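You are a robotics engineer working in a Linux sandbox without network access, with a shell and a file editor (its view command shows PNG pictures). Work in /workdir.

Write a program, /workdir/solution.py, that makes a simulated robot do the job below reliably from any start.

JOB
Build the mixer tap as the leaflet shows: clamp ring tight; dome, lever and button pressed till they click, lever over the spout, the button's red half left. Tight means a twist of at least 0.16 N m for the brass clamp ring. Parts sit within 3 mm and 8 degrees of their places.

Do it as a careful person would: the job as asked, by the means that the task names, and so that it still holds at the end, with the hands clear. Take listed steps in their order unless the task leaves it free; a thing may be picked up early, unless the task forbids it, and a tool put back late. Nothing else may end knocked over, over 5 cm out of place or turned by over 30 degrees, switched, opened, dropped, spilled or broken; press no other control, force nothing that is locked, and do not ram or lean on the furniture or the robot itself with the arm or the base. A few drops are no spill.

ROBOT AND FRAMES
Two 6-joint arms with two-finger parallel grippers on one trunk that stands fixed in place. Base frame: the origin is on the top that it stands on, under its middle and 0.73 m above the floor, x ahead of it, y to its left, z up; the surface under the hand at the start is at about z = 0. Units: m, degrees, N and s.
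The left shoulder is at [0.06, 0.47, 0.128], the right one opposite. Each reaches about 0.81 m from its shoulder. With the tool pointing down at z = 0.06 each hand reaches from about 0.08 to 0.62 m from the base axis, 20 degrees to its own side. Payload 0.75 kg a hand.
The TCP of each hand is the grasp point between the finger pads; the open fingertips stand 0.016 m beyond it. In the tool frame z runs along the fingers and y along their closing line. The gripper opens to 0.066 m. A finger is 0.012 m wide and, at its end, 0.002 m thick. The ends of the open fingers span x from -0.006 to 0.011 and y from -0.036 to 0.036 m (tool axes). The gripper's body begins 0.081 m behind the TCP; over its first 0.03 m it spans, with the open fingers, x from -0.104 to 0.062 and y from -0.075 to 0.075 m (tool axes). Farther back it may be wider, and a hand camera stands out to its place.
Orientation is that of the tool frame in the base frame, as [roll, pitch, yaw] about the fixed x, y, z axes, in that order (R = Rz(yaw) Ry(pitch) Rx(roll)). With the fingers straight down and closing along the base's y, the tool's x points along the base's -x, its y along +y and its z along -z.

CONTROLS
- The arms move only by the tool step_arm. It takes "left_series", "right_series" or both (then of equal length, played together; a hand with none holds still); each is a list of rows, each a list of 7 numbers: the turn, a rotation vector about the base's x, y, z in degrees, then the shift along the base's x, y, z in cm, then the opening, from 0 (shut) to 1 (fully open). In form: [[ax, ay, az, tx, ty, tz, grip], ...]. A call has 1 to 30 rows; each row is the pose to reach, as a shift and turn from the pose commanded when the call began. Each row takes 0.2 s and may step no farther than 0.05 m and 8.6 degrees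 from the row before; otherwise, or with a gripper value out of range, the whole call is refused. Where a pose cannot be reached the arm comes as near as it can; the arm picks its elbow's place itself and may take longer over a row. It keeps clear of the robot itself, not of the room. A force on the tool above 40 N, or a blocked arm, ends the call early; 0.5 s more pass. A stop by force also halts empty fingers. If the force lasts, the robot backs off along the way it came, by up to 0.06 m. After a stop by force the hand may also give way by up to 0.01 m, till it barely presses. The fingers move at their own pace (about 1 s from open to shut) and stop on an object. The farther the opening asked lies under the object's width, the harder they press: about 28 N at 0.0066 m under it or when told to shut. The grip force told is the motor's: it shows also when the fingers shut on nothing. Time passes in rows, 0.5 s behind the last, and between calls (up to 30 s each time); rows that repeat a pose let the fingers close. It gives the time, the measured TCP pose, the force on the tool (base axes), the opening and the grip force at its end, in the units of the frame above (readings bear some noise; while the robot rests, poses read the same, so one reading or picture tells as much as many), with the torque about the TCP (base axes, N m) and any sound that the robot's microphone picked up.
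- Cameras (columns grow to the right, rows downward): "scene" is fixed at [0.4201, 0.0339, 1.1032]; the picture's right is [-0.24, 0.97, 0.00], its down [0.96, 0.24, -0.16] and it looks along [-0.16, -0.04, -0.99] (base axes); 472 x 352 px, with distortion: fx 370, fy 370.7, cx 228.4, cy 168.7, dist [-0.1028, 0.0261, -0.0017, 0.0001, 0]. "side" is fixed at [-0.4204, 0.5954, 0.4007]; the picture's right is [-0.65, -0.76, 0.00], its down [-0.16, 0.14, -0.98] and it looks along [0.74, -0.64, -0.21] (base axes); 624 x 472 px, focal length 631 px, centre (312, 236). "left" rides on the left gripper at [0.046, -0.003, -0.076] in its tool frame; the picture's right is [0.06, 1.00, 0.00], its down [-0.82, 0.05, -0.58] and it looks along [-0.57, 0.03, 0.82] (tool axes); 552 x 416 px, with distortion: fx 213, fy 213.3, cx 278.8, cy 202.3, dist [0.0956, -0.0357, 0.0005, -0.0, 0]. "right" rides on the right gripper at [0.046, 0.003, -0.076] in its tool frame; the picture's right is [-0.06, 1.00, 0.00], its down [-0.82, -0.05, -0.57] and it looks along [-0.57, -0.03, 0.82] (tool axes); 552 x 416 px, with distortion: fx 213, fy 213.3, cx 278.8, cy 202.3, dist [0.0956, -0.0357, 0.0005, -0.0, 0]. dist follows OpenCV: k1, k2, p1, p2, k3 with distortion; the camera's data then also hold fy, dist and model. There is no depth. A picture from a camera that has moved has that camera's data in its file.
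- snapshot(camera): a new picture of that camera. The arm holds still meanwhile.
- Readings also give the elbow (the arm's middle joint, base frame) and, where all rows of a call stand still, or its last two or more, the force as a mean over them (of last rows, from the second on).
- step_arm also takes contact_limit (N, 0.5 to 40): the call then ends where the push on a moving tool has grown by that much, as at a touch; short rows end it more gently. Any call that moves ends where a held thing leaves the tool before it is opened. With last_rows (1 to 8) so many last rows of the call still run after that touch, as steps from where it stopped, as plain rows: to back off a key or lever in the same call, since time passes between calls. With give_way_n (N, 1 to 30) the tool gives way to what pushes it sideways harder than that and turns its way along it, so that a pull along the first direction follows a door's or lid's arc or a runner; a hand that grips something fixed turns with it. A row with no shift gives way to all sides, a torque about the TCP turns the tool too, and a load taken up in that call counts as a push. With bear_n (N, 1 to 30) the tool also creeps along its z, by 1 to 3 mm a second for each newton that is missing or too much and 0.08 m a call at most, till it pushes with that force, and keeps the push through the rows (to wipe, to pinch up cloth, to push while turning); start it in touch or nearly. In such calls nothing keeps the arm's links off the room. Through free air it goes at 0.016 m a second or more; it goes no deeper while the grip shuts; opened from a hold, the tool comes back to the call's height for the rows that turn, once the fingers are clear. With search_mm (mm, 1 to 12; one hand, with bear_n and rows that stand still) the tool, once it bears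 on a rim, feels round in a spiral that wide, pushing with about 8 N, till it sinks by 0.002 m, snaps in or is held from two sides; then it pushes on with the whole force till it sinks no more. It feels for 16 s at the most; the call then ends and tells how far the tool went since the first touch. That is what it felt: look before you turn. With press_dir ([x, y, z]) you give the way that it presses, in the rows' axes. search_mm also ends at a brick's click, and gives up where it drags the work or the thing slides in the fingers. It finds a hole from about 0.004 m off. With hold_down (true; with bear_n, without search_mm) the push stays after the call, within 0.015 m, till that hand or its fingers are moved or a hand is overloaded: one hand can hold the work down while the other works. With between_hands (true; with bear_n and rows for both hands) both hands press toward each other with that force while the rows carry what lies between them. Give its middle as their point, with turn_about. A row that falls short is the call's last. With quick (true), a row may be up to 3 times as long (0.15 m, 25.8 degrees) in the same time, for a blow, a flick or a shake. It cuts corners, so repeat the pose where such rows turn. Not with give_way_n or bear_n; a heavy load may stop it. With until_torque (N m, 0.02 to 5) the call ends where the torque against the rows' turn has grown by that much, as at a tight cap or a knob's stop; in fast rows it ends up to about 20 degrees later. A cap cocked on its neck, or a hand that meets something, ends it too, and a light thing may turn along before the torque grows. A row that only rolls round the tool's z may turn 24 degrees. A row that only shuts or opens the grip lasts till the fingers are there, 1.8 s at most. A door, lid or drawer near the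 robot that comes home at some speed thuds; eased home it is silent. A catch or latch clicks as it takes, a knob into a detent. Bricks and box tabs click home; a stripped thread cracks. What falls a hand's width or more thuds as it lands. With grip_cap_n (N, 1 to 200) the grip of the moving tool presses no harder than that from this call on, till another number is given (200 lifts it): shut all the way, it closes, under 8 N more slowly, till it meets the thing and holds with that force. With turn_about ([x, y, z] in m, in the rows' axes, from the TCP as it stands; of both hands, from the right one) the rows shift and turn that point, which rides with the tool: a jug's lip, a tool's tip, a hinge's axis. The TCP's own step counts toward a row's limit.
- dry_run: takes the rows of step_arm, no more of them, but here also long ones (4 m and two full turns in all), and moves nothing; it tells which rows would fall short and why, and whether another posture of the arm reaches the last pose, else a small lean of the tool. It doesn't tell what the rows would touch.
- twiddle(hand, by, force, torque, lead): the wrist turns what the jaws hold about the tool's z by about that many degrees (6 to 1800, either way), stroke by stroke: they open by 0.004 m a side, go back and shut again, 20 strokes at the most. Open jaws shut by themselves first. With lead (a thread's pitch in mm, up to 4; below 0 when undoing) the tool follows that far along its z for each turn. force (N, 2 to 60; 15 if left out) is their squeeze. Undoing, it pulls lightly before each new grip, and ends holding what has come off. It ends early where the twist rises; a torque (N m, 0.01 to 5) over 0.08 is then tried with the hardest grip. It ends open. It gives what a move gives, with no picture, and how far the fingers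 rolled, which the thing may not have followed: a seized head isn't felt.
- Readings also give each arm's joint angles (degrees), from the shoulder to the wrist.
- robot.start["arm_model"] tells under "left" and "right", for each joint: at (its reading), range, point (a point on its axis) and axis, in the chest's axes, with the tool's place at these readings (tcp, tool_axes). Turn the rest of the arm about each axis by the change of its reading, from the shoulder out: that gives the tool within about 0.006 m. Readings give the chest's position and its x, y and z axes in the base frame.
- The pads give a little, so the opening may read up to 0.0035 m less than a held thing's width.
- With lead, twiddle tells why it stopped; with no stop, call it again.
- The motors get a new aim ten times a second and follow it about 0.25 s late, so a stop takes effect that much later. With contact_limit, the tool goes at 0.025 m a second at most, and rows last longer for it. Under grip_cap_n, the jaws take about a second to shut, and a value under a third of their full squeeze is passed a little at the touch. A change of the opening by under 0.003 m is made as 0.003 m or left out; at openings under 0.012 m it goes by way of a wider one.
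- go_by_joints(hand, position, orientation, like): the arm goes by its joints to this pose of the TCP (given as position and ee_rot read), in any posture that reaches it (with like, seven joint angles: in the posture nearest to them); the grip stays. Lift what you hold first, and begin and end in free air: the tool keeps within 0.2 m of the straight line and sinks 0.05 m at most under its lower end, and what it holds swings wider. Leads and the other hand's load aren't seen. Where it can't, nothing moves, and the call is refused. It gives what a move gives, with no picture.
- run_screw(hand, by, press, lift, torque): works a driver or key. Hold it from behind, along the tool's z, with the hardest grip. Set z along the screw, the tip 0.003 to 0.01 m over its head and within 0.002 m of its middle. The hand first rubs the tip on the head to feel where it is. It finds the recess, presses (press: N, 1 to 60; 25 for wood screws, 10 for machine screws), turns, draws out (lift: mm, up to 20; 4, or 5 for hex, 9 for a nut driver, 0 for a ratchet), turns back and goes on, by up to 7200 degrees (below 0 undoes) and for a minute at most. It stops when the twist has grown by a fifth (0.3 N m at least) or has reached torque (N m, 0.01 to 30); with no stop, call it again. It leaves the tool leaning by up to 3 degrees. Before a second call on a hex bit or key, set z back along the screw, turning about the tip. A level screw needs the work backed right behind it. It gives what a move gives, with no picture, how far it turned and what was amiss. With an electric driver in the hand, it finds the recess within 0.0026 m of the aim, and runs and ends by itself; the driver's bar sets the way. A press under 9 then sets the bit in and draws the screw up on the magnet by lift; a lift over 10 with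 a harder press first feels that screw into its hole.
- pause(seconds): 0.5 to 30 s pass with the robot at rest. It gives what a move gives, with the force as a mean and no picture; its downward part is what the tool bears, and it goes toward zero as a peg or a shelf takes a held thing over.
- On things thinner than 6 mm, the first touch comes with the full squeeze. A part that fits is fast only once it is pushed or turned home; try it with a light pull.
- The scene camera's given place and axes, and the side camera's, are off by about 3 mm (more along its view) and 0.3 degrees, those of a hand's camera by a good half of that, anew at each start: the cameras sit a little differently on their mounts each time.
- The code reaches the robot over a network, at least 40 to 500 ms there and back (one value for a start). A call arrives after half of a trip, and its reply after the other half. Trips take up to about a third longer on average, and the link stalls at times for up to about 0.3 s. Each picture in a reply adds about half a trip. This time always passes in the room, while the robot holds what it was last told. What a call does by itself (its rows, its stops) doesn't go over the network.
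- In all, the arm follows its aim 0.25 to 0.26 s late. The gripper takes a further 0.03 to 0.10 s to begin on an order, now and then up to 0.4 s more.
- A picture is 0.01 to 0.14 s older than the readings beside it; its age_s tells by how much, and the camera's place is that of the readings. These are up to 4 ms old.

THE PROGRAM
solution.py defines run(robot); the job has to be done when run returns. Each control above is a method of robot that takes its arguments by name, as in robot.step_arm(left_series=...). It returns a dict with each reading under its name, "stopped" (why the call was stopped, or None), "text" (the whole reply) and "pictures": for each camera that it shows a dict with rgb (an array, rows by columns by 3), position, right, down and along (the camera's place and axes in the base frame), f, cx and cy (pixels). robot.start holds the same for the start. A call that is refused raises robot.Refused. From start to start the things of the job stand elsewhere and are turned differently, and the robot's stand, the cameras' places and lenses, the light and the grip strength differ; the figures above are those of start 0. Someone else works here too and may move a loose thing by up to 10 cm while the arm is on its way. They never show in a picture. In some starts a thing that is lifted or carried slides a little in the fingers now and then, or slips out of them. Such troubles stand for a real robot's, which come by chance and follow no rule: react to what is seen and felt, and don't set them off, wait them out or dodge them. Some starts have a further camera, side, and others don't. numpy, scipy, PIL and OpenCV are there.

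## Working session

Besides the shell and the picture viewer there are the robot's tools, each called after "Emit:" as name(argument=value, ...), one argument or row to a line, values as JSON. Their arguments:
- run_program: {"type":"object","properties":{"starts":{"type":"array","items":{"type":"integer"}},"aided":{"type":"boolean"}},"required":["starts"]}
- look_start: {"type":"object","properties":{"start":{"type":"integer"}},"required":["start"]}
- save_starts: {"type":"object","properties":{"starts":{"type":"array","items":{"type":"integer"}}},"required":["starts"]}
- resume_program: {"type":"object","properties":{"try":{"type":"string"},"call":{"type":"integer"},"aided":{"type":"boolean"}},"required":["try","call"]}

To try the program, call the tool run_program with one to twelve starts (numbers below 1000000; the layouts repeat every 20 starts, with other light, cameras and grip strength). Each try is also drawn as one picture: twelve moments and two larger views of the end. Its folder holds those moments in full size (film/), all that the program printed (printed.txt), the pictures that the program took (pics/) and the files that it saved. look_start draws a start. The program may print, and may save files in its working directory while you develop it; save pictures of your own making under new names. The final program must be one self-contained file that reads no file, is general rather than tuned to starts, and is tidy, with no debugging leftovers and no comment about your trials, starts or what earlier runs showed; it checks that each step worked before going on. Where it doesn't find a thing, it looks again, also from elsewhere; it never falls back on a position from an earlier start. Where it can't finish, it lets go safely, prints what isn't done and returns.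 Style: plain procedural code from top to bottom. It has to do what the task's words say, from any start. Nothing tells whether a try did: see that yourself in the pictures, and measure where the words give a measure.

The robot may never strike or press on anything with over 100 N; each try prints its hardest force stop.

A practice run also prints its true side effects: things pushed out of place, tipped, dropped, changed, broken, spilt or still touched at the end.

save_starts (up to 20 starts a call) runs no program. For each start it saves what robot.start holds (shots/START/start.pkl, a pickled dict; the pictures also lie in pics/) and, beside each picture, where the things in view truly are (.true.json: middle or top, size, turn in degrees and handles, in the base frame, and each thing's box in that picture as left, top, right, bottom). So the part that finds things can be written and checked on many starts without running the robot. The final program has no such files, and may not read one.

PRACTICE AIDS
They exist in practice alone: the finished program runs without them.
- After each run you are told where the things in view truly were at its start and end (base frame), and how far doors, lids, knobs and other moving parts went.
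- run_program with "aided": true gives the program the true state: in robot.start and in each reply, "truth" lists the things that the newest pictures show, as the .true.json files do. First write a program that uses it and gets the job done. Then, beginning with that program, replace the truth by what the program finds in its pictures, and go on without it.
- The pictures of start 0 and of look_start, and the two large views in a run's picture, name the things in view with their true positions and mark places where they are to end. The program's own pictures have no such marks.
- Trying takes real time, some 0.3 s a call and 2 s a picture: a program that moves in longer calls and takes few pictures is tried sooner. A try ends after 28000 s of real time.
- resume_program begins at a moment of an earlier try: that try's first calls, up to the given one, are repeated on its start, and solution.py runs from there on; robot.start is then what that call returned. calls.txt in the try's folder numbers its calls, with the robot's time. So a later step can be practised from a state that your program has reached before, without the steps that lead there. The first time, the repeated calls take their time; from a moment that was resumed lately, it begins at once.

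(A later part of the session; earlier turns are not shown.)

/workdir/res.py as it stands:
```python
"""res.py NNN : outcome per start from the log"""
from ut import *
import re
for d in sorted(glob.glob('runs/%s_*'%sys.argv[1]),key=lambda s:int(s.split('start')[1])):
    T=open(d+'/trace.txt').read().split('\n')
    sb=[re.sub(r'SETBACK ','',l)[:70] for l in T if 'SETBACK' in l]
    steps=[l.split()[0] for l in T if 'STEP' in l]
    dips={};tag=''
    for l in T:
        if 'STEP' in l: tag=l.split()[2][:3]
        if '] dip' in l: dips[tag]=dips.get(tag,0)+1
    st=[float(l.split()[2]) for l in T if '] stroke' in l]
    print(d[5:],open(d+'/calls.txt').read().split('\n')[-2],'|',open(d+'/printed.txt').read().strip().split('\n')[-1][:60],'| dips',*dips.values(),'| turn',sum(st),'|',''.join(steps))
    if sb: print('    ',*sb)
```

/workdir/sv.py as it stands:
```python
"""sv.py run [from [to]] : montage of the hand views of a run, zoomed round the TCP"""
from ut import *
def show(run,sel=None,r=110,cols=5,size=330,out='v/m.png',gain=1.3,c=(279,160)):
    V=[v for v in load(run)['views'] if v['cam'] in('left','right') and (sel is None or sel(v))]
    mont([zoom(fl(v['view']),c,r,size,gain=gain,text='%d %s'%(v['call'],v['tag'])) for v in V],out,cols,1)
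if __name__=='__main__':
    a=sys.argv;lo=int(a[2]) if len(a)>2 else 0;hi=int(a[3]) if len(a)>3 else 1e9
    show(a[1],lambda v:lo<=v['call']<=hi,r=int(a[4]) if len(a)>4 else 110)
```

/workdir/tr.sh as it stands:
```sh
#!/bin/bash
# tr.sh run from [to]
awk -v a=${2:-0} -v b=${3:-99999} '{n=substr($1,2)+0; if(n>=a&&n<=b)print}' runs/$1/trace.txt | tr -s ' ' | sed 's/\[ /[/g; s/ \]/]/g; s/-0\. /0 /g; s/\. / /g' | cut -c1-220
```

```bash
cd /workdir; python3 res.py 019 | cut -c1-400; for s in 61 71 72; do echo == $s; ./tr.sh 019_start$s | sed -n '/STEP lever/,$p' | head -62; done
```

```text
019_start61 706 1142.1 s step_arm | Not done: waste rod | dips 1 3 1 1 1 1 5 | turn 1081.0 | [33][67][160][238][320][358][429][586]
     [256] dome the fingers did not get round it [364] lever it has moved [370] lever it has moved [591] waste rod no hand can get at it [596] waste rod no hand can get at it [601] waste rod no hand can get at it [606] waste rod no hand can get at it [622] waste rod no hand can get at it [627] waste rod no hand can get at it [632] waste rod no hand can get at it [637] waste rod no hand can get at 
019_start66 3701 3910.6 s step_arm | Not done: button, waste rod | dips 1 1 3 8 1 3 131 | turn 1092.0 | [33][73][126][229][370][407][523]
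     [420] lever it has moved [428] lever it has moved [436] lever it has moved [715] button it does not go in [927] button it does not go in [1058] button stopped in row 3 (right hand): the force on the tool pas [1275] button it does not go in [1534] button it does not go in [1708] button stopped in row 3 (right hand): the force on the tool pas [1854] button stopped in row 3 (right hand): the for
019_start71 577 990.8 s step_arm | Not done: button, waste rod | dips 1 2 1 3 1 3 | turn 1083.0 | [33][68][142][216][319][352][443]
     [455] button no hand can set it upright [458] button no hand can set it upright [474] button no hand can set it upright [477] button no hand can set it upright [504] button no hand can set it upright [507] button no hand can set it upright [510] button no hand can set it upright [513] button no hand can set it upright [516] button no hand can set it upright [519] button no hand can set it upr
019_start72 537 902.7 s step_arm | Not done: button, waste rod | dips 1 2 3 1 1 1 | turn 1080.0 | [39][77][176][276][325][369][429]
     [444] button stopped in row 1 (right hand): the held thing left the to [448] button no hand can set it upright [451] button no hand can set it upright [454] button no hand can set it upright [457] button no hand can set it upright [485] button no hand can set it upright [492] button no hand can set it upright [495] button no hand can set it upright [498] button no hand can set it upright [501
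== 61
[358] STEP lever
[358] plan right 0.401 lean 0.0 yaws 30.0 30.0
[362] inspect lever 0.0 0.785 0.598 tilt 0.0531 ERR [0.3 -0.6 -0.] yaw 0 | true [51.7 -326.9 0.] tilt 0
[362] inspect lever 146.0 0.622 0.521 tilt 146.0 ERR [-0.3 -1.8 2.2] yaw 2 | true [51.7 -326.9 0.] tilt 0
[362] inspect lever -146.0 0.661 0.337 tilt 146.0 ERR [-1.3 -6.7 2.3] yaw 10 | true [51.7 -326.9 0.] tilt 0
[362] inspect lever 180.0 0.698 0.524 tilt 180.0 ERR [1.2 -0.2 0.] yaw 2 | true [51.7 -326.9 0.] tilt 0
[362] plan right 3.36 lean 25.0 yaws 11.2 -150.0
[364] SETBACK lever it has moved
[366] plan right 0.0604 lean 0.0 yaws -30.0 -30.0
[368] inspect lever 0.0 0.679 0.602 tilt 0.0226 ERR [0.4 -0.4 -0.] yaw -28 | true [1.6 -371.2 0.] tilt 0
[368] inspect lever 90.0 0.72 0.416 tilt 90.0 ERR [6.8 1.4 7.] yaw -27 | true [1.6 -371.2 0.] tilt 0
[368] inspect lever -90.0 0.635 0.37 tilt 90.0 ERR [7.8 -3.9 7.] yaw -10 | true [1.6 -371.2 0.] tilt 0
[368] inspect lever 146.0 0.815 0.379 tilt 146.0 ERR [5.2 0 2.3] yaw -8 | true [1.6 -371.2 0.] tilt 0
[368] plan right 3.36 lean 25.0 yaws -33.3 -150.0
[370] SETBACK lever it has moved
[372] plan right 0.0011 lean 0.0 yaws 30.0 30.0
[374] inspect lever 0.0 0.81 0.573 tilt 0.0302 ERR [0.1 -0.6 0.] yaw 2 | true [1.6 -371.2 0.] tilt 0
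[374] inspect lever 90.0 0.64 0.333 tilt 90.0 ERR [2.2 0.1 7.] yaw -17 | true [1.6 -371.2 0.] tilt 0
[374] inspect lever 146.0 0.698 0.56 tilt 146.0 ERR [-0.5 -1.5 2.2] yaw 3 | true [1.6 -371.2 0.] tilt 0
[374] inspect lever -146.0 0.691 0.33 tilt 146.0 ERR [-3.9 -3.9 2.3] yaw 15 | true [1.6 -371.2 0.] tilt 0
[374] inspect lever 180.0 0.747 0.506 tilt 180.0 ERR [1.7 -0.3 0.] yaw 3 | true [1.6 -371.2 0.] tilt 0
[374] plan right 3.35 lean 25.0 yaws -2.89 -150.0
[376] sight 0.693 0.638 ERR [1 -0.6 -0.] yaw 2 | true [1.6 -371.2 0.] tilt 0
[378] sight 0.7 0.557 ERR [0.6 -0.6 -0.] yaw 2 | true [1.6 -371.2 0.] tilt 0
[384] sight 0.783 0.514 ERR [0.7 0.9 -0.3] yaw -1 | true [1.6 -371.2 0.] tilt 0
[387] held 0.551 [-0.4 -0.1 -3.1 -0.3 -1 2.7] ERR [0.7 0.2 -2.2] yaw 2 | true [0.6 -371.2 42.5] tilt 1
[390] held 0.545 [-0.2 0.3 -0.9 0.3 0.3 -1.3] ERR [0.3 -0.8 -0.6] yaw 0 | true [-5 1.5 172.5] tilt 2
[392] held 0.534 [-0.2 0.3 -0.9 0.4 0.3 -1.3] ERR [0.1 -1.1 -0.6] yaw 0 | true [1 1 151.] tilt 2
[404] held 0.54 [-0.2 0.3 -1 0.4 0.3 -1.3] ERR [0.4 -0.9 -0.8] yaw 0 | true [-1 1 142.] tilt 1
[404] dip 0.1413 1.2
[406] sunk 0.1354
[408] plan left 0.975 lean 15.0 yaws -45.0 -45.0
[412] on tap 0.901 0.481 [0.1 0 2 -0.2 -0.2 1.7] ERR [0.1 -0.9 0.5] yaw 2 | true [0 1 136.5] tilt 1
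[412] plan left 0.508 lean 10.0 yaws -45.0 -45.0
[427] >> step_arm heard: snap
[428] pressed 0.1373 2
[429] STEP button
[429] plan right 1.24 lean 18.0 yaws 30.0 30.0
[432] inspect button 0.0 0.715 0.757 tilt 0.014 ERR [0.1 -0.3 0.] yaw -1 | true [88 -144 0.] tilt 0
[432] inspect button 45.0 0.541 0.596 tilt 45.0 ERR [5.3 1.3 0.8] yaw -9 | true [88 -144 0.] tilt 0
[432] plan right 5.65 lean 31.0 yaws -33.1 45.1
[435] sight 0.858 0.789 ERR [0.7 0.1 0.] yaw -1 | true [88 -144 0.] tilt 0
[437] sight 0.819 0.875 ERR [0.8 -0.2 0.] yaw 0 | true [88 -144 0.] tilt 0
[444] sight 0.674 0.707 ERR [0.9 -0.3 -0.] yaw 0 | true [88 -144 0.] tilt 0
[447] held 0.53 [0.2 -0.3 -0.6 0.4 0.4 -4.5] ERR [1.6 -0.4 -0.8] yaw -4 | true [88 -147 44.5] tilt 1
[450] held 0.578 [0.2 0.4 -0.3 -0.2 0.2 4.2] ERR [2.5 0.8 -0.2] yaw 0 | true [-3 0 184.5] tilt 1
[454] held 0.638 [0.2 0.2 -0.2 -0.2 0.4 2.] ERR [2.8 0.9 -0.4] yaw 2 | true [-2 0 173.5] tilt 1
[454] guide 0.457 [1.1 0.1] ERR [1.2 0.2 0.1] yaw -0 | true [0 0 135.] tilt 0
[470] held 0.517 [0.1 0 -0.2 -0.1 0.1 2.3] ERR [2.3 0.7 0.] yaw 2 | true [0 2 164.] tilt 1
[470] dip 0.1641 4.6
[476] held 0.698 [0.2 0.1 -0.1 -0.3 0.6 2.3] ERR [2.5 0.8 -0.1] yaw 3 | true [-1 -1 171.] tilt 1
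[476] guide 0.403 [0.8 -0.1] ERR [0.8 -0.1 0.] yaw 0 | true [0 0 135.] tilt 0
[493] held 0.586 [0.3 0.2 0.5 -0.3 0.3 0.3] ERR [2.1 1.5 -0.2] yaw 1 | true [-2 0 165.] tilt 2
[493] dip 0.165 5.0
[502] held 0.56 [0.3 0.3 0.7 -0.3 0.4 1.7] ERR [2.3 0.7 -0.1] yaw 1 | true [-3 0 172.] tilt 1
[502] guide 0.459 [0.6 0.] ERR [0.7 0.1 0.] yaw -0 | true [0 0 135.] tilt 0
[512] held 0.534 [0.2 0.2 0.7 -0.3 0.4 0.8] ERR [2 0.6 -0.2] yaw 1 | true [1 1 165.] tilt 1
[512] dip 0.1648 5.9
[521] held 0.543 [0.3 0.2 0.7 -0.2 0.4 1.8] ERR [2.3 0.3 -0.1] yaw 2 | true [-1 -1 173.5] tilt 1
[521] guide 0.492 [0.9 0.] ERR [1 0.1 0.] yaw -0 | true [0 0 135.] tilt 0
[536] held 0.543 [0.2 0.1 0.8 -0.3 0.3 0.3] ERR [1.9 0.7 -0.3] yaw 0 | true [-2 1 165.] tilt 2
[536] dip 0.1648 4.7
== 71
[352] STEP lever
[352] plan right 0.4 lean 0.0 yaws 60.0 60.0
[355] inspect lever 0.0 0.601 0.743 tilt 0.0692 ERR [1.4 -0.1 0.] yaw -0 | true [-24.8 -316.7 0.] tilt 0
[355] inspect lever 146.0 0.619 0.319 tilt 146.0 ERR [-1.7 4.1 2.3] yaw -6 | true [-24.8 -316.7 0.] tilt 0
[355] inspect lever -146.0 0.618 0.393 tilt 146.0 ERR [4.6 -3.8 2.3] yaw 8 | true [-24.8 -316.7 0.] tilt 0
[355] inspect lever 180.0 0.653 0.601 tilt 180.0 ERR [-0.2 -1.5 -0.] yaw 1 | true [-24.8 -316.7 0.] tilt 0
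[355] plan right 0.647 lean 10.0 yaws 66.9 -150.0
[357] sight 0.609 0.791 ERR [1.4 -0.3 0.1] yaw 0 | true [-24.8 -316.7 0.] tilt 0
[359] sight 0.626 0.705 ERR [1.5 -0.1 0.2] yaw -0 | true [-24.8 -316.7 0.] tilt 0
[364] sight 0.626 0.547 ERR [1 0.2 0.2] yaw -1 | true [-24.8 -316.7 0.] tilt 0
[367] held 0.541 [-0.1 -0.7 -0.5 0.5 0 1.9] ERR [1 0 1.2] yaw 1 | true [-24.8 -316.7 44.5] tilt 0
[370] held 0.595 [0.4 0.2 1.6 -0.6 0.4 1.6] ERR [0 -0.8 3.7] yaw 1 | true [-1 1.5 171.] tilt 1
[372] held 0.609 [0.5 0.2 1.7 -0.5 0.5 1.6] ERR [0.3 -1 3.6] yaw 1 | true [-1 0.5 148.5] tilt 1
[382] held 0.609 [0.4 0.2 1.6 -0.7 0.6 1.5] ERR [-0.5 0 3.3] yaw 1 | true [1 0.5 139.] tilt 1
[382] dip 0.1425 4.5
[385] held 0.628 [0.2 0.2 1.8 -0.6 0.9 1.4] ERR [0 -0.6 3.8] yaw 1 | true [0 0.5 148.] tilt 1
[397] held 0.598 [0.3 0.3 1.7 -0.5 0.8 1.4] ERR [-0.2 -0.6 3.6] yaw 1 | true [0 1.5 139.] tilt 1
[397] dip 0.1426 4.9
[401] held 0.609 [0.4 0.3 1.8 -0.5 0.6 1.5] ERR [-0.5 -0.8 3.7] yaw 1 | true [0 1.5 148.5] tilt 1
[417] held 0.518 [0.7 0.3 1.1 -0.5 0 1.7] ERR [-0.1 -1 2.4] yaw 1 | true [1 1.5 136.5] tilt 1
[417] dip 0.139 3.2
[418] sunk 0.1391
[420] plan left 0.4 lean 0.0 yaws -75.0 -75.0
[424] on tap 0.58 0.567 [0.9 0.6 3.7 -1.2 0.2 -1.3] ERR [0.9 -0.5 2.1] yaw -0 | true [0 1.5 136.5] tilt 1
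[424] plan left 0.0 lean 0.0 yaws -75.0 -75.0
[441] >> step_arm heard: snap
[442] pressed 0.1361 2
[443] STEP button
[445] lead 0.607 [-27.8 -5.8 9.]
[445] plan left 3.53 lean 35.0 yaws -105.0 -105.0
[448] inspect button 45.0 0.386 0.1322 tilt 45.0 ERR [-272.8 90.5 0.7] yaw 82 | true [54 -110 0.] tilt 0
[448] inspect button 90.0 0.384 0.258 tilt 90.0 ERR [-264.6 102.7 2.] yaw 142 | true [54 -110 0.] tilt 0
[448] inspect button 180.0 0.431 0.1848 tilt 180.0 ERR [-224 106.3 0.] yaw 156 | true [54 -110 0.] tilt 0
[448] lead 0.603 [-27.8 -6.3 9.]
[448] plan right 3.54 lean 35.0 yaws 105.0 105.0
[452] inspect button 45.0 0.336 0.1417 tilt 45.0 ERR [-242.1 15.3 0.8] yaw -55 | true [54 -110 0.] tilt 0
[452] inspect button 90.0 0.331 0.202 tilt 90.0 ERR [-245.1 14.7 2.] yaw 169 | true [54 -110 0.] tilt 0
[452] inspect button 180.0 0.401 0.163 tilt 180.0 ERR [-241.8 16 0.] yaw 156 | true [54 -110 0.] tilt 0
[452] lead 0.564 [339 -78.5 9.]
[452] plan right 0.0006 lean 0.0 yaws 60.0 60.0
[455] inspect button 90.0 0.502 0.313 tilt 90.0 ERR [105.9 28.1 2.] yaw -173 | true [54 -110 0.] tilt 0
[455] inspect button 180.0 0.504 0.626 tilt 180.0 ERR [135.9 -12.5 -0.] yaw 156 | true [54 -110 0.] tilt 0
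[455] SETBACK button no hand can set it upright
[456] plan right 0.845 lean 18.0 yaws 30.0 30.0
[458] inspect button 45.0 0.391 0.4 tilt 45.0 ERR [148.7 19.4 0.7] yaw -176 | true [54 -110 0.] tilt 0
[458] inspect button 90.0 0.542 0.314 tilt 90.0 ERR [147.9 21 2.] yaw -80 | true [54 -110 0.] tilt 0
[458] inspect button 180.0 0.498 0.304 tilt 180.0 ERR [107.6 28.7 -0.] yaw 156 | true [54 -110 0.] tilt 0
[458] SETBACK button no hand can set it upright
[459] plan right 0.864 lean 18.0 yaws 30.0 30.0
[461] inspect button 45.0 0.365 0.358 tilt 45.0 ERR [143.7 12.3 0.8] yaw -178 | true [54 -110 0.] tilt 0
[461] inspect button 90.0 0.53 0.303 tilt 90.0 ERR [105 22.5 2.] yaw 99 | true [54 -110 0.] tilt 0
[461] inspect button 180.0 0.495 0.231 tilt 180.0 ERR [107.4 27.3 -0.] yaw 156 | true [54 -110 0.] tilt 0
[464] lead 0.607 [-22.7 -5.8 9.]
[464] plan left 3.53 lean 35.0 yaws -105.0 -105.0
[467] inspect button 45.0 0.381 0.1583 tilt 45.0 ERR [-266.1 96.8 0.7] yaw 23 | true [54 -110 0.] tilt 0
[467] inspect button 90.0 0.383 0.208 tilt 90.0 ERR [-265.3 101.8 2.] yaw 143 | true [54 -110 0.] tilt 0
[467] inspect button 180.0 0.433 0.242 tilt 180.0 ERR [-224.4 106.1 0.] yaw 156 | true [54 -110 0.] tilt 0
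[467] lead 0.596 [-22.7 7.3 9.]
[467] plan right 3.53 lean 35.0 yaws 105.0 105.0
[471] inspect button 45.0 0.322 0.1417 tilt 45.0 ERR [-241.2 13.2 0.7] yaw -52 | true [54 -110 0.] tilt 0
[471] inspect button 90.0 0.336 0.1154 tilt 90.0 ERR [-244.5 15.5 2.] yaw 169 | true [54 -110 0.] tilt 0
[471] inspect button 180.0 0.387 0.1848 tilt 180.0 ERR [-240.3 15.7 -0.] yaw 156 | true [54 -110 0.] tilt 0
== 72
[369] STEP lever
[369] plan right 0.213 lean 0.0 yaws -0.0 -0.0
[372] inspect lever 0.0 0.828 0.709 tilt 0.021 ERR [1 -0.8 0.] yaw 2 | true [-24.1 -380.7 0.] tilt 0
[372] inspect lever 90.0 0.711 0.428 tilt 90.0 ERR [3.5 -0.3 7.] yaw -5 | true [-24.1 -380.7 0.] tilt 0
[372] inspect lever -90.0 0.682 0.422 tilt 90.0 ERR [-3.8 -3.5 7.] yaw 5 | true [-24.1 -380.7 0.] tilt 0
[372] inspect lever 146.0 0.858 0.482 tilt 146.0 ERR [2.4 2.1 2.2] yaw -1 | true [-24.1 -380.7 0.] tilt 0
[372] inspect lever -146.0 0.776 0.319 tilt 146.0 ERR [-1 -4.7 2.2] yaw 9 | true [-24.1 -380.7 0.] tilt 0
[372] inspect lever 180.0 0.814 0.482 tilt 180.0 ERR [-1 -0.6 -0.] yaw 8 | true [-24.1 -380.7 0.] tilt 0
[372] plan right 0.275 lean 0.0 yaws 80.5 -30.0
[375] sight 0.801 0.589 ERR [1 -0.4 0.] yaw -1 | true [-24.1 -380.7 0.] tilt 0
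[378] sight 0.744 0.561 ERR [1 -0.2 0.1] yaw 1 | true [-24.1 -380.7 0.] tilt 0
[385] sight 0.792 0.428 ERR [0.8 0 0.1] yaw 2 | true [-24.1 -380.7 0.] tilt 0
[388] held 0.484 [0.3 0.2 0.3 0 0.2 0.7] ERR [0.9 0.9 0.2] yaw 1 | true [-22.6 -380.9 46.5] tilt 1
[391] held 0.522 [-0.8 0.5 -0.1 0.2 0.2 4.6] ERR [0 -0.7 -0.1] yaw 1 | true [-2 1.6 171.5] tilt 1
[395] held 0.514 [-0.1 0.2 0.9 0.1 0.3 -0.5] ERR [0.3 -0.8 0.3] yaw -0 | true [-1 -1 154.] tilt 2
[409] held 0.57 [0.1 0.3 1 -0.1 -0.6 0.1] ERR [0.1 -0.7 0.7] yaw 0 | true [1 3 140.5] tilt 2
[409] dip 0.1408 3.4
[411] sunk 0.1392
[413] plan right 0.575 lean 15.0 yaws 75.0 75.0
[415] on tap 0.838 0.511 [0.2 0.4 1.5 1 0.8 -0.3] ERR [0.4 -0.4 0.] yaw -1 | true [0 0.5 136.5] tilt 0
[415] plan right 0.256 lean 10.0 yaws 75.0 75.0
[427] >> step_arm heard: snap
[428] pressed 0.1365 2
[429] STEP button
[429] plan right 0.0002 lean 0.0 yaws 45.0 45.0
[432] inspect button 0.0 0.522 0.637 tilt 0.0059 ERR [1.2 -0.1 0.] yaw -1 | true [81 -230 0.] tilt 0
[432] plan right 3.23 lean 10.0 yaws 97.1 -0.0224
[434] sight 0.567 0.761 ERR [0.7 0.5 0.] yaw -0 | true [81 -230 0.] tilt 0
[436] sight 0.587 0.788 ERR [0.5 0.4 0.1] yaw -1 | true [81 -230 0.] tilt 0
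[439] sight 0.47 0.743 ERR [0.6 0.9 0.2] yaw -1 | true [81 -230 0.] tilt 0
[442] held 0.705 [0.1 0.2 -0.4 -0.1 0 -0.1] ERR [0.7 1.2 -1.3] yaw -0 | true [79 -231 45.] tilt 0
[444] >> step_arm heard: thud | stopped in row 1 (right hand): the held thing left the tool; the commanded pose is now the measured one
[444] SETBACK button stopped in row 1 (right hand): the held thing left the tool; the commanded pose is now the measured one
[446] plan right 0.0678 lean 0.0 yaws -15.0 -15.0
[448] inspect button 45.0 0.548 0.508 tilt 45.0 ERR [-0.9 0 0.8] | true tilt 180
[448] inspect button 90.0 0.946 0.529 tilt 90.0 ERR [-0.6 -0.3 2.] | true tilt 180
[448] inspect button 180.0 0.961 0.604 tilt 180.0 ERR [0.8 -0.1 -0.] | true tilt 180
[448] SETBACK button no hand can set it upright
[449] plan right 0.0568 lean 0.0 yaws -15.0 -15.0
[451] inspect button 45.0 0.449 0.545 tilt 45.0 ERR [-1.2 0.3 0.8] | true tilt 180
[451] inspect button 90.0 0.817 0.466 tilt 90.0 ERR [0.2 -1.4 2.] | true tilt 180
[451] inspect button 180.0 0.757 0.824 tilt 180.0 ERR [0.6 0.1 0.] | true tilt 180
[451] SETBACK button no hand can set it upright
[452] plan right 0.0879 lean 0.0 yaws 105.0 105.0
[454] inspect button 45.0 0.48 0.517 tilt 45.0 ERR [1.1 -1.4 0.8] | true tilt 180
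[454] inspect button 90.0 0.877 0.427 tilt 90.0 ERR [-0.1 -1.2 2.] | true tilt 180
[454] inspect button 180.0 0.861 0.722 tilt 180.0 ERR [0.7 0 -0.] | true tilt 180
[454] SETBACK button no hand can set it upright
[455] plan right 0.0009 lean 0.0 yaws 45.0 45.0
[457] inspect button 45.0 0.484 0.529 tilt 45.0 ERR [0.3 -1 0.8] | true tilt 180
[457] inspect button 90.0 0.873 0.441 tilt 90.0 ERR [-0.5 -0.6 2.] | true tilt 180
[457] inspect button 180.0 0.819 0.778 tilt 180.0 ERR [0.8 -0.3 -0.] | true tilt 180
[457] SETBACK button no hand can set it upright
[458] plan right 0.247 lean 0.0 yaws -75.0 -75.0
[461] inspect button 45.0 0.388 0.653 tilt 45.0 ERR [-0.1 1.1 0.8] | true tilt 180
[461] inspect button 90.0 0.724 0.515 tilt 90.0 ERR [-0.6 -0.1 2.] | true tilt 180
[461] inspect button 180.0 0.67 0.769 tilt 180.0 ERR [0.7 0 -0.] | true tilt 180
[463] lead 0.871 [337 -245.1 9.]
[463] plan right 0.459 lean 0.0 yaws -15.0 -15.0
[465] inspect button 45.0 0.537 0.595 tilt 45.0 ERR [-0.6 0.1 0.8] | true tilt 180
[465] inspect button 90.0 0.936 0.404 tilt 90.0 ERR [-0.9 -1.2 2.] | true tilt 180
[465] inspect button 180.0 0.91 0.725 tilt 180.0 ERR [0.7 -0.1 -0.] | true tilt 180
```

```bash
cd /workdir && ./tr.sh 019_start66 407 720 | grep -v inspect | cut -c1-130 | head -90; python3 sv.py 019_start66 536 640 60
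```

```text
[407] on tap 0.799 0.621 [-1.1 0.6 2.7 0 -0.1 -0.] ERR [-1.1 -0.4 2.7] yaw 0 | true [0 1 134.] tilt 0
[407] STEP lever
[407] plan right 1.23 lean 18.0 yaws -0.0 -0.0
[412] lead 0.738 [631.4 -472.5 22.]
[412] plan right 1.31 lean 18.0 yaws -60.0 -60.0
[414] lead 0.733 [630.5 -476 30.]
[414] lead 0.72 [185.5 -319.5 0.]
[414] plan right 0.0073 lean 0.0 yaws 30.0 30.0
[416] plan right 0.798 lean 10.0 yaws -18.5 -150.0
[418] sight 0.512 0.572 ERR [4.4 0.9 0.1] yaw -2 | true [-1.7 -370 0.] tilt 0
[420] SETBACK lever it has moved
[422] plan right 0.0387 lean 0.0 yaws 90.0 90.0
[424] plan right 0.796 lean 10.0 yaws -18.9 -150.0
[426] sight 0.483 0.616 ERR [3.9 1 0.1] yaw -2 | true [-1.7 -370 0.] tilt 0
[428] SETBACK lever it has moved
[430] plan right 0.1246 lean 0.0 yaws -30.0 -30.0
[432] plan right 0.801 lean 10.0 yaws -19.8 -150.0
[434] sight 0.519 0.649 ERR [4.2 1.3 0.] yaw -2 | true [-1.7 -370 0.] tilt 0
[436] SETBACK lever it has moved
[438] plan right 0.212 lean 0.0 yaws 150.0 150.0
[440] plan right 0.799 lean 10.0 yaws -16.7 -150.0
[442] sight 0.506 0.568 ERR [4.1 0.3 0.1] yaw -2 | true [-1.7 -370 0.] tilt 0
[444] sight 0.483 0.594 ERR [3.9 1.2 0.1] yaw -2 | true [-1.7 -370 0.] tilt 0
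[451] sight 0.545 0.581 ERR [4.9 0.7 0.1] yaw -2 | true [-1.7 -370 0.] tilt 0
[454] held 0.516 [0.2 0 1 -0.3 -1.5 1.3] ERR [3.3 0.4 1.4] yaw 1 | true [-0.9 -369.3 45.5] tilt 0
[457] held 0.537 [0.1 0 3.7 -0.4 0.6 1.] ERR [-0.7 -0.1 3.4] yaw 2 | true [1 1.9 172.] tilt 1
[460] held 0.573 [-0.3 -0.1 0 -0.6 0.7 -0.1] ERR [-0.5 0.2 3.1] yaw 1 | true [1 -0.5 146.5] tilt 1
[473] held 0.535 [0.2 -0.1 0.4 -0.4 -0.4 -0.1] ERR [-0.1 -0.1 2.9] yaw 1 | true [1 1.5 139.5] tilt 1
[473] dip 0.1425 4.4
[477] held 0.486 [-0.1 -0.1 0.5 -0.3 0.3 -0.4] ERR [0.4 -0.5 2.7] yaw 2 | true [0 0.9 147.5] tilt 1
[486] held 0.523 [-0.3 -0.2 0.5 -0.7 0.6 -0.9] ERR [0.3 -0.4 2.5] yaw 1 | true [1 1.9 140.] tilt 2
[486] dip 0.1426 3.0
[489] held 0.527 [-0.1 -0.2 0.7 -0.6 0.4 -0.8] ERR [-0.3 -0.3 2.5] yaw 1 | true [1 -0.5 148.5] tilt 2
[501] held 0.532 [-0.4 -0.1 0.6 -0.6 0.9 -0.8] ERR [-0.1 -0.3 2.8] yaw 1 | true [1 0.5 137.5] tilt 2
[501] dip 0.1402 -0.4
[503] sunk 0.1393
[505] plan left 0.4 lean 0.0 yaws -75.0 -75.0
[508] on tap 0.6 0.579 [0.7 -0.1 3.2 -0.6 -0.4 -2.2] ERR [0.6 0.1 2.2] yaw -0 | true [0 -0.1 136.] tilt 0
[508] plan left 0.0001 lean 0.0 yaws -75.0 -75.0
[521] >> step_arm heard: snap
[522] pressed 0.1356 2
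[523] STEP button
[523] plan right 0.4 lean 0.0 yaws 90.0 90.0
[526] plan right 1.71 lean 10.0 yaws 43.6 75.4
[528] sight 0.746 0.851 ERR [3 -1.8 0.] yaw -0 | true [-113 -276 0.] tilt 0
[530] sight 0.797 0.728 ERR [3.4 -2.1 -0.] yaw -0 | true [-113 -276 0.] tilt 0
[533] sight 0.767 0.693 ERR [3.2 -1.9 -0.1] yaw -0 | true [-113 -276 0.] tilt 0
[536] held 0.64 [0.5 0.5 0.9 -0.4 0.3 -1.9] ERR [3.2 -1.7 -0.3] yaw -2 | true [-113 -275 46.] tilt 0
[539] held 0.728 [0 0.5 1.5 -0.3 0 -0.2] ERR [-1.2 -0.8 0.9] yaw 0 | true [2 -1 187.5] tilt 1
[546] held 0.746 [0.1 0.7 1.3 -0.3 -0.1 -0.6] ERR [-1 0.3 1.] yaw -0 | true [1 0 168.] tilt 1
[546] guide 0.533 [-0.9 0.8] ERR [-0.3 0.9 0.] yaw -1 | true [0 -0.1 135.] tilt 0
[560] held 0.781 [0.1 0.7 1.3 -0.1 -0.2 -0.6] ERR [0.1 0 0.9] yaw 0 | true [0 2 164.] tilt 1
[560] dip 0.1651 5.3
[564] held 0.728 [0.1 0.7 1.3 -0.2 -0.2 -0.4] ERR [-1.2 0.1 0.5] yaw 0 | true [1 2 169.] tilt 0
[564] guide 0.505 [-1.2 0.9] ERR [-0.6 1 0.] yaw -1 | true [0 -0.1 135.] tilt 0
[575] held 0.746 [0 0.4 1.6 -0.5 -0.1 -0.6] ERR [-0.8 -0.2 0.7] yaw -0 | true [0 1 161.] tilt 1
[575] dip 0.1618 10.7
[582] sunk 0.1619
[586] held 0.754 [0.1 0.6 1.4 -0.3 -0.1 -0.6] ERR [-1 -0.5 0.8] yaw 0 | true [0 2 168.] tilt 2
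[586] guide 0.513 [-0.7 0.7] ERR [-0.1 0.3 0.] yaw -1 | true [0 0.5 135.] tilt 0
[595] held 0.781 [0 0.7 1.5 -0.2 -0.1 -0.9] ERR [-0.2 0.4 0.8] yaw 0 | true [2 1 164.5] tilt 1
[595] dip 0.1652 7.3
[599] held 0.763 [0 0.6 1.5 -0.2 0 -0.6] ERR [-1.2 -0.1 0.3] yaw 0 | true [2 1 168.] tilt 1
[599] guide 0.543 [-0.7 0.8] ERR [-0.1 -0.1 0.] yaw -1 | true [0 1 135.] tilt 0
[614] held 0.763 [0 0.4 1.6 -0.5 0 -0.8] ERR [-0.9 -0.7 0.8] yaw -0 | true [1 1 161.] tilt 2
[614] dip 0.162 5.0
[624] sunk 0.1644
[627] held 0.763 [0.1 0.5 1.8 -0.1 -0.2 -0.5] ERR [-1.1 -0.5 1.] yaw 1 | true [1 2 170.5] tilt 2
[627] guide 0.505 [-0.4 0.5] ERR [0.1 -0.5 0.] yaw -1 | true [0 1 135.] tilt 0
[637] held 0.711 [0.1 0.5 2 0.1 -0.2 -0.2] ERR [-1.1 0.2 0.7] yaw 1 | true [1 1 163.5] tilt 2
[637] dip 0.1643 4.6
[641] held 0.754 [0.2 0.5 2.1 0.2 -0.3 -0.7] ERR [-1.2 0.2 0.4] yaw 1 | true [1 1 170.5] tilt 2
[641] guide 0.505 [-0.8 0.8] ERR [-0.3 -0.2 0.] yaw -1 | true [0 1 135.] tilt 0
[649] held 0.746 [0.1 0.6 2 0.1 -0.3 -1.] ERR [-0.1 -0.6 0.4] yaw 1 | true [1 2 163.5] tilt 1
[649] dip 0.1641 11.6
[653] held 0.746 [0 0.6 2.1 0.1 -0.2 -1.2] ERR [-0.6 -0.3 0.1] yaw 1 | true [1 1 168.] tilt 1
[653] guide 0.553 [-0.4 0.9] ERR [0.2 -0.1 0.] yaw -1 | true [0 1 135.] tilt 0
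[666] held 0.789 [0 0.6 2.3 0.2 -0.2 -0.7] ERR [-0.8 0.2 0.6] yaw 1 | true [4 3 165.] tilt 1
[666] dip 0.1657 8.3
[670] held 0.728 [0.1 0.6 2.2 0.1 -0.2 -1.3] ERR [-0.9 0 0.1] yaw 0 | true [4 2 169.] tilt 1
[670] guide 0.535 [-0.6 0.6] ERR [0 -0.4 0.] yaw -1 | true [0 1 135.] tilt 0
[683] held 0.728 [-0.1 0.5 2.3 -0.1 -0.2 -1.1] ERR [-1.1 -0.1 0.6] yaw 1 | true [-2 0 165.] tilt 0
[683] dip 0.1658 4.8
[687] held 0.763 [0 0.5 2.4 0 -0.1 -0.9] ERR [-0.7 0.1 0.2] yaw 1 | true [-3 0 169.] tilt 0
[687] guide 0.476 [-0.7 1.] ERR [-0.1 0.1 0.] yaw -2 | true [0 1 135.] tilt 0
[696] held 0.754 [0 0.6 2.2 0.1 -0.1 -1.1] ERR [-0.8 -0.3 0.8] yaw 1 | true [0 5 165.] tilt 1
[696] dip 0.1657 5.7
[700] held 0.754 [0 0.5 2.4 0 0 -1.2] ERR [-0.4 -0.5 0.4] yaw 1 | true [-1 3 168.] tilt 1
[700] guide 0.497 [-0.7 0.6] ERR [-0.1 -0.3 -0.] yaw -1 | true [0 1 135.] tilt 0
[711] held 0.807 [0 0.6 2.3 0.2 -0.2 -1.] ERR [-0.3 -0.7 0.4] yaw 1 | true [3 3 165.] tilt 1
```

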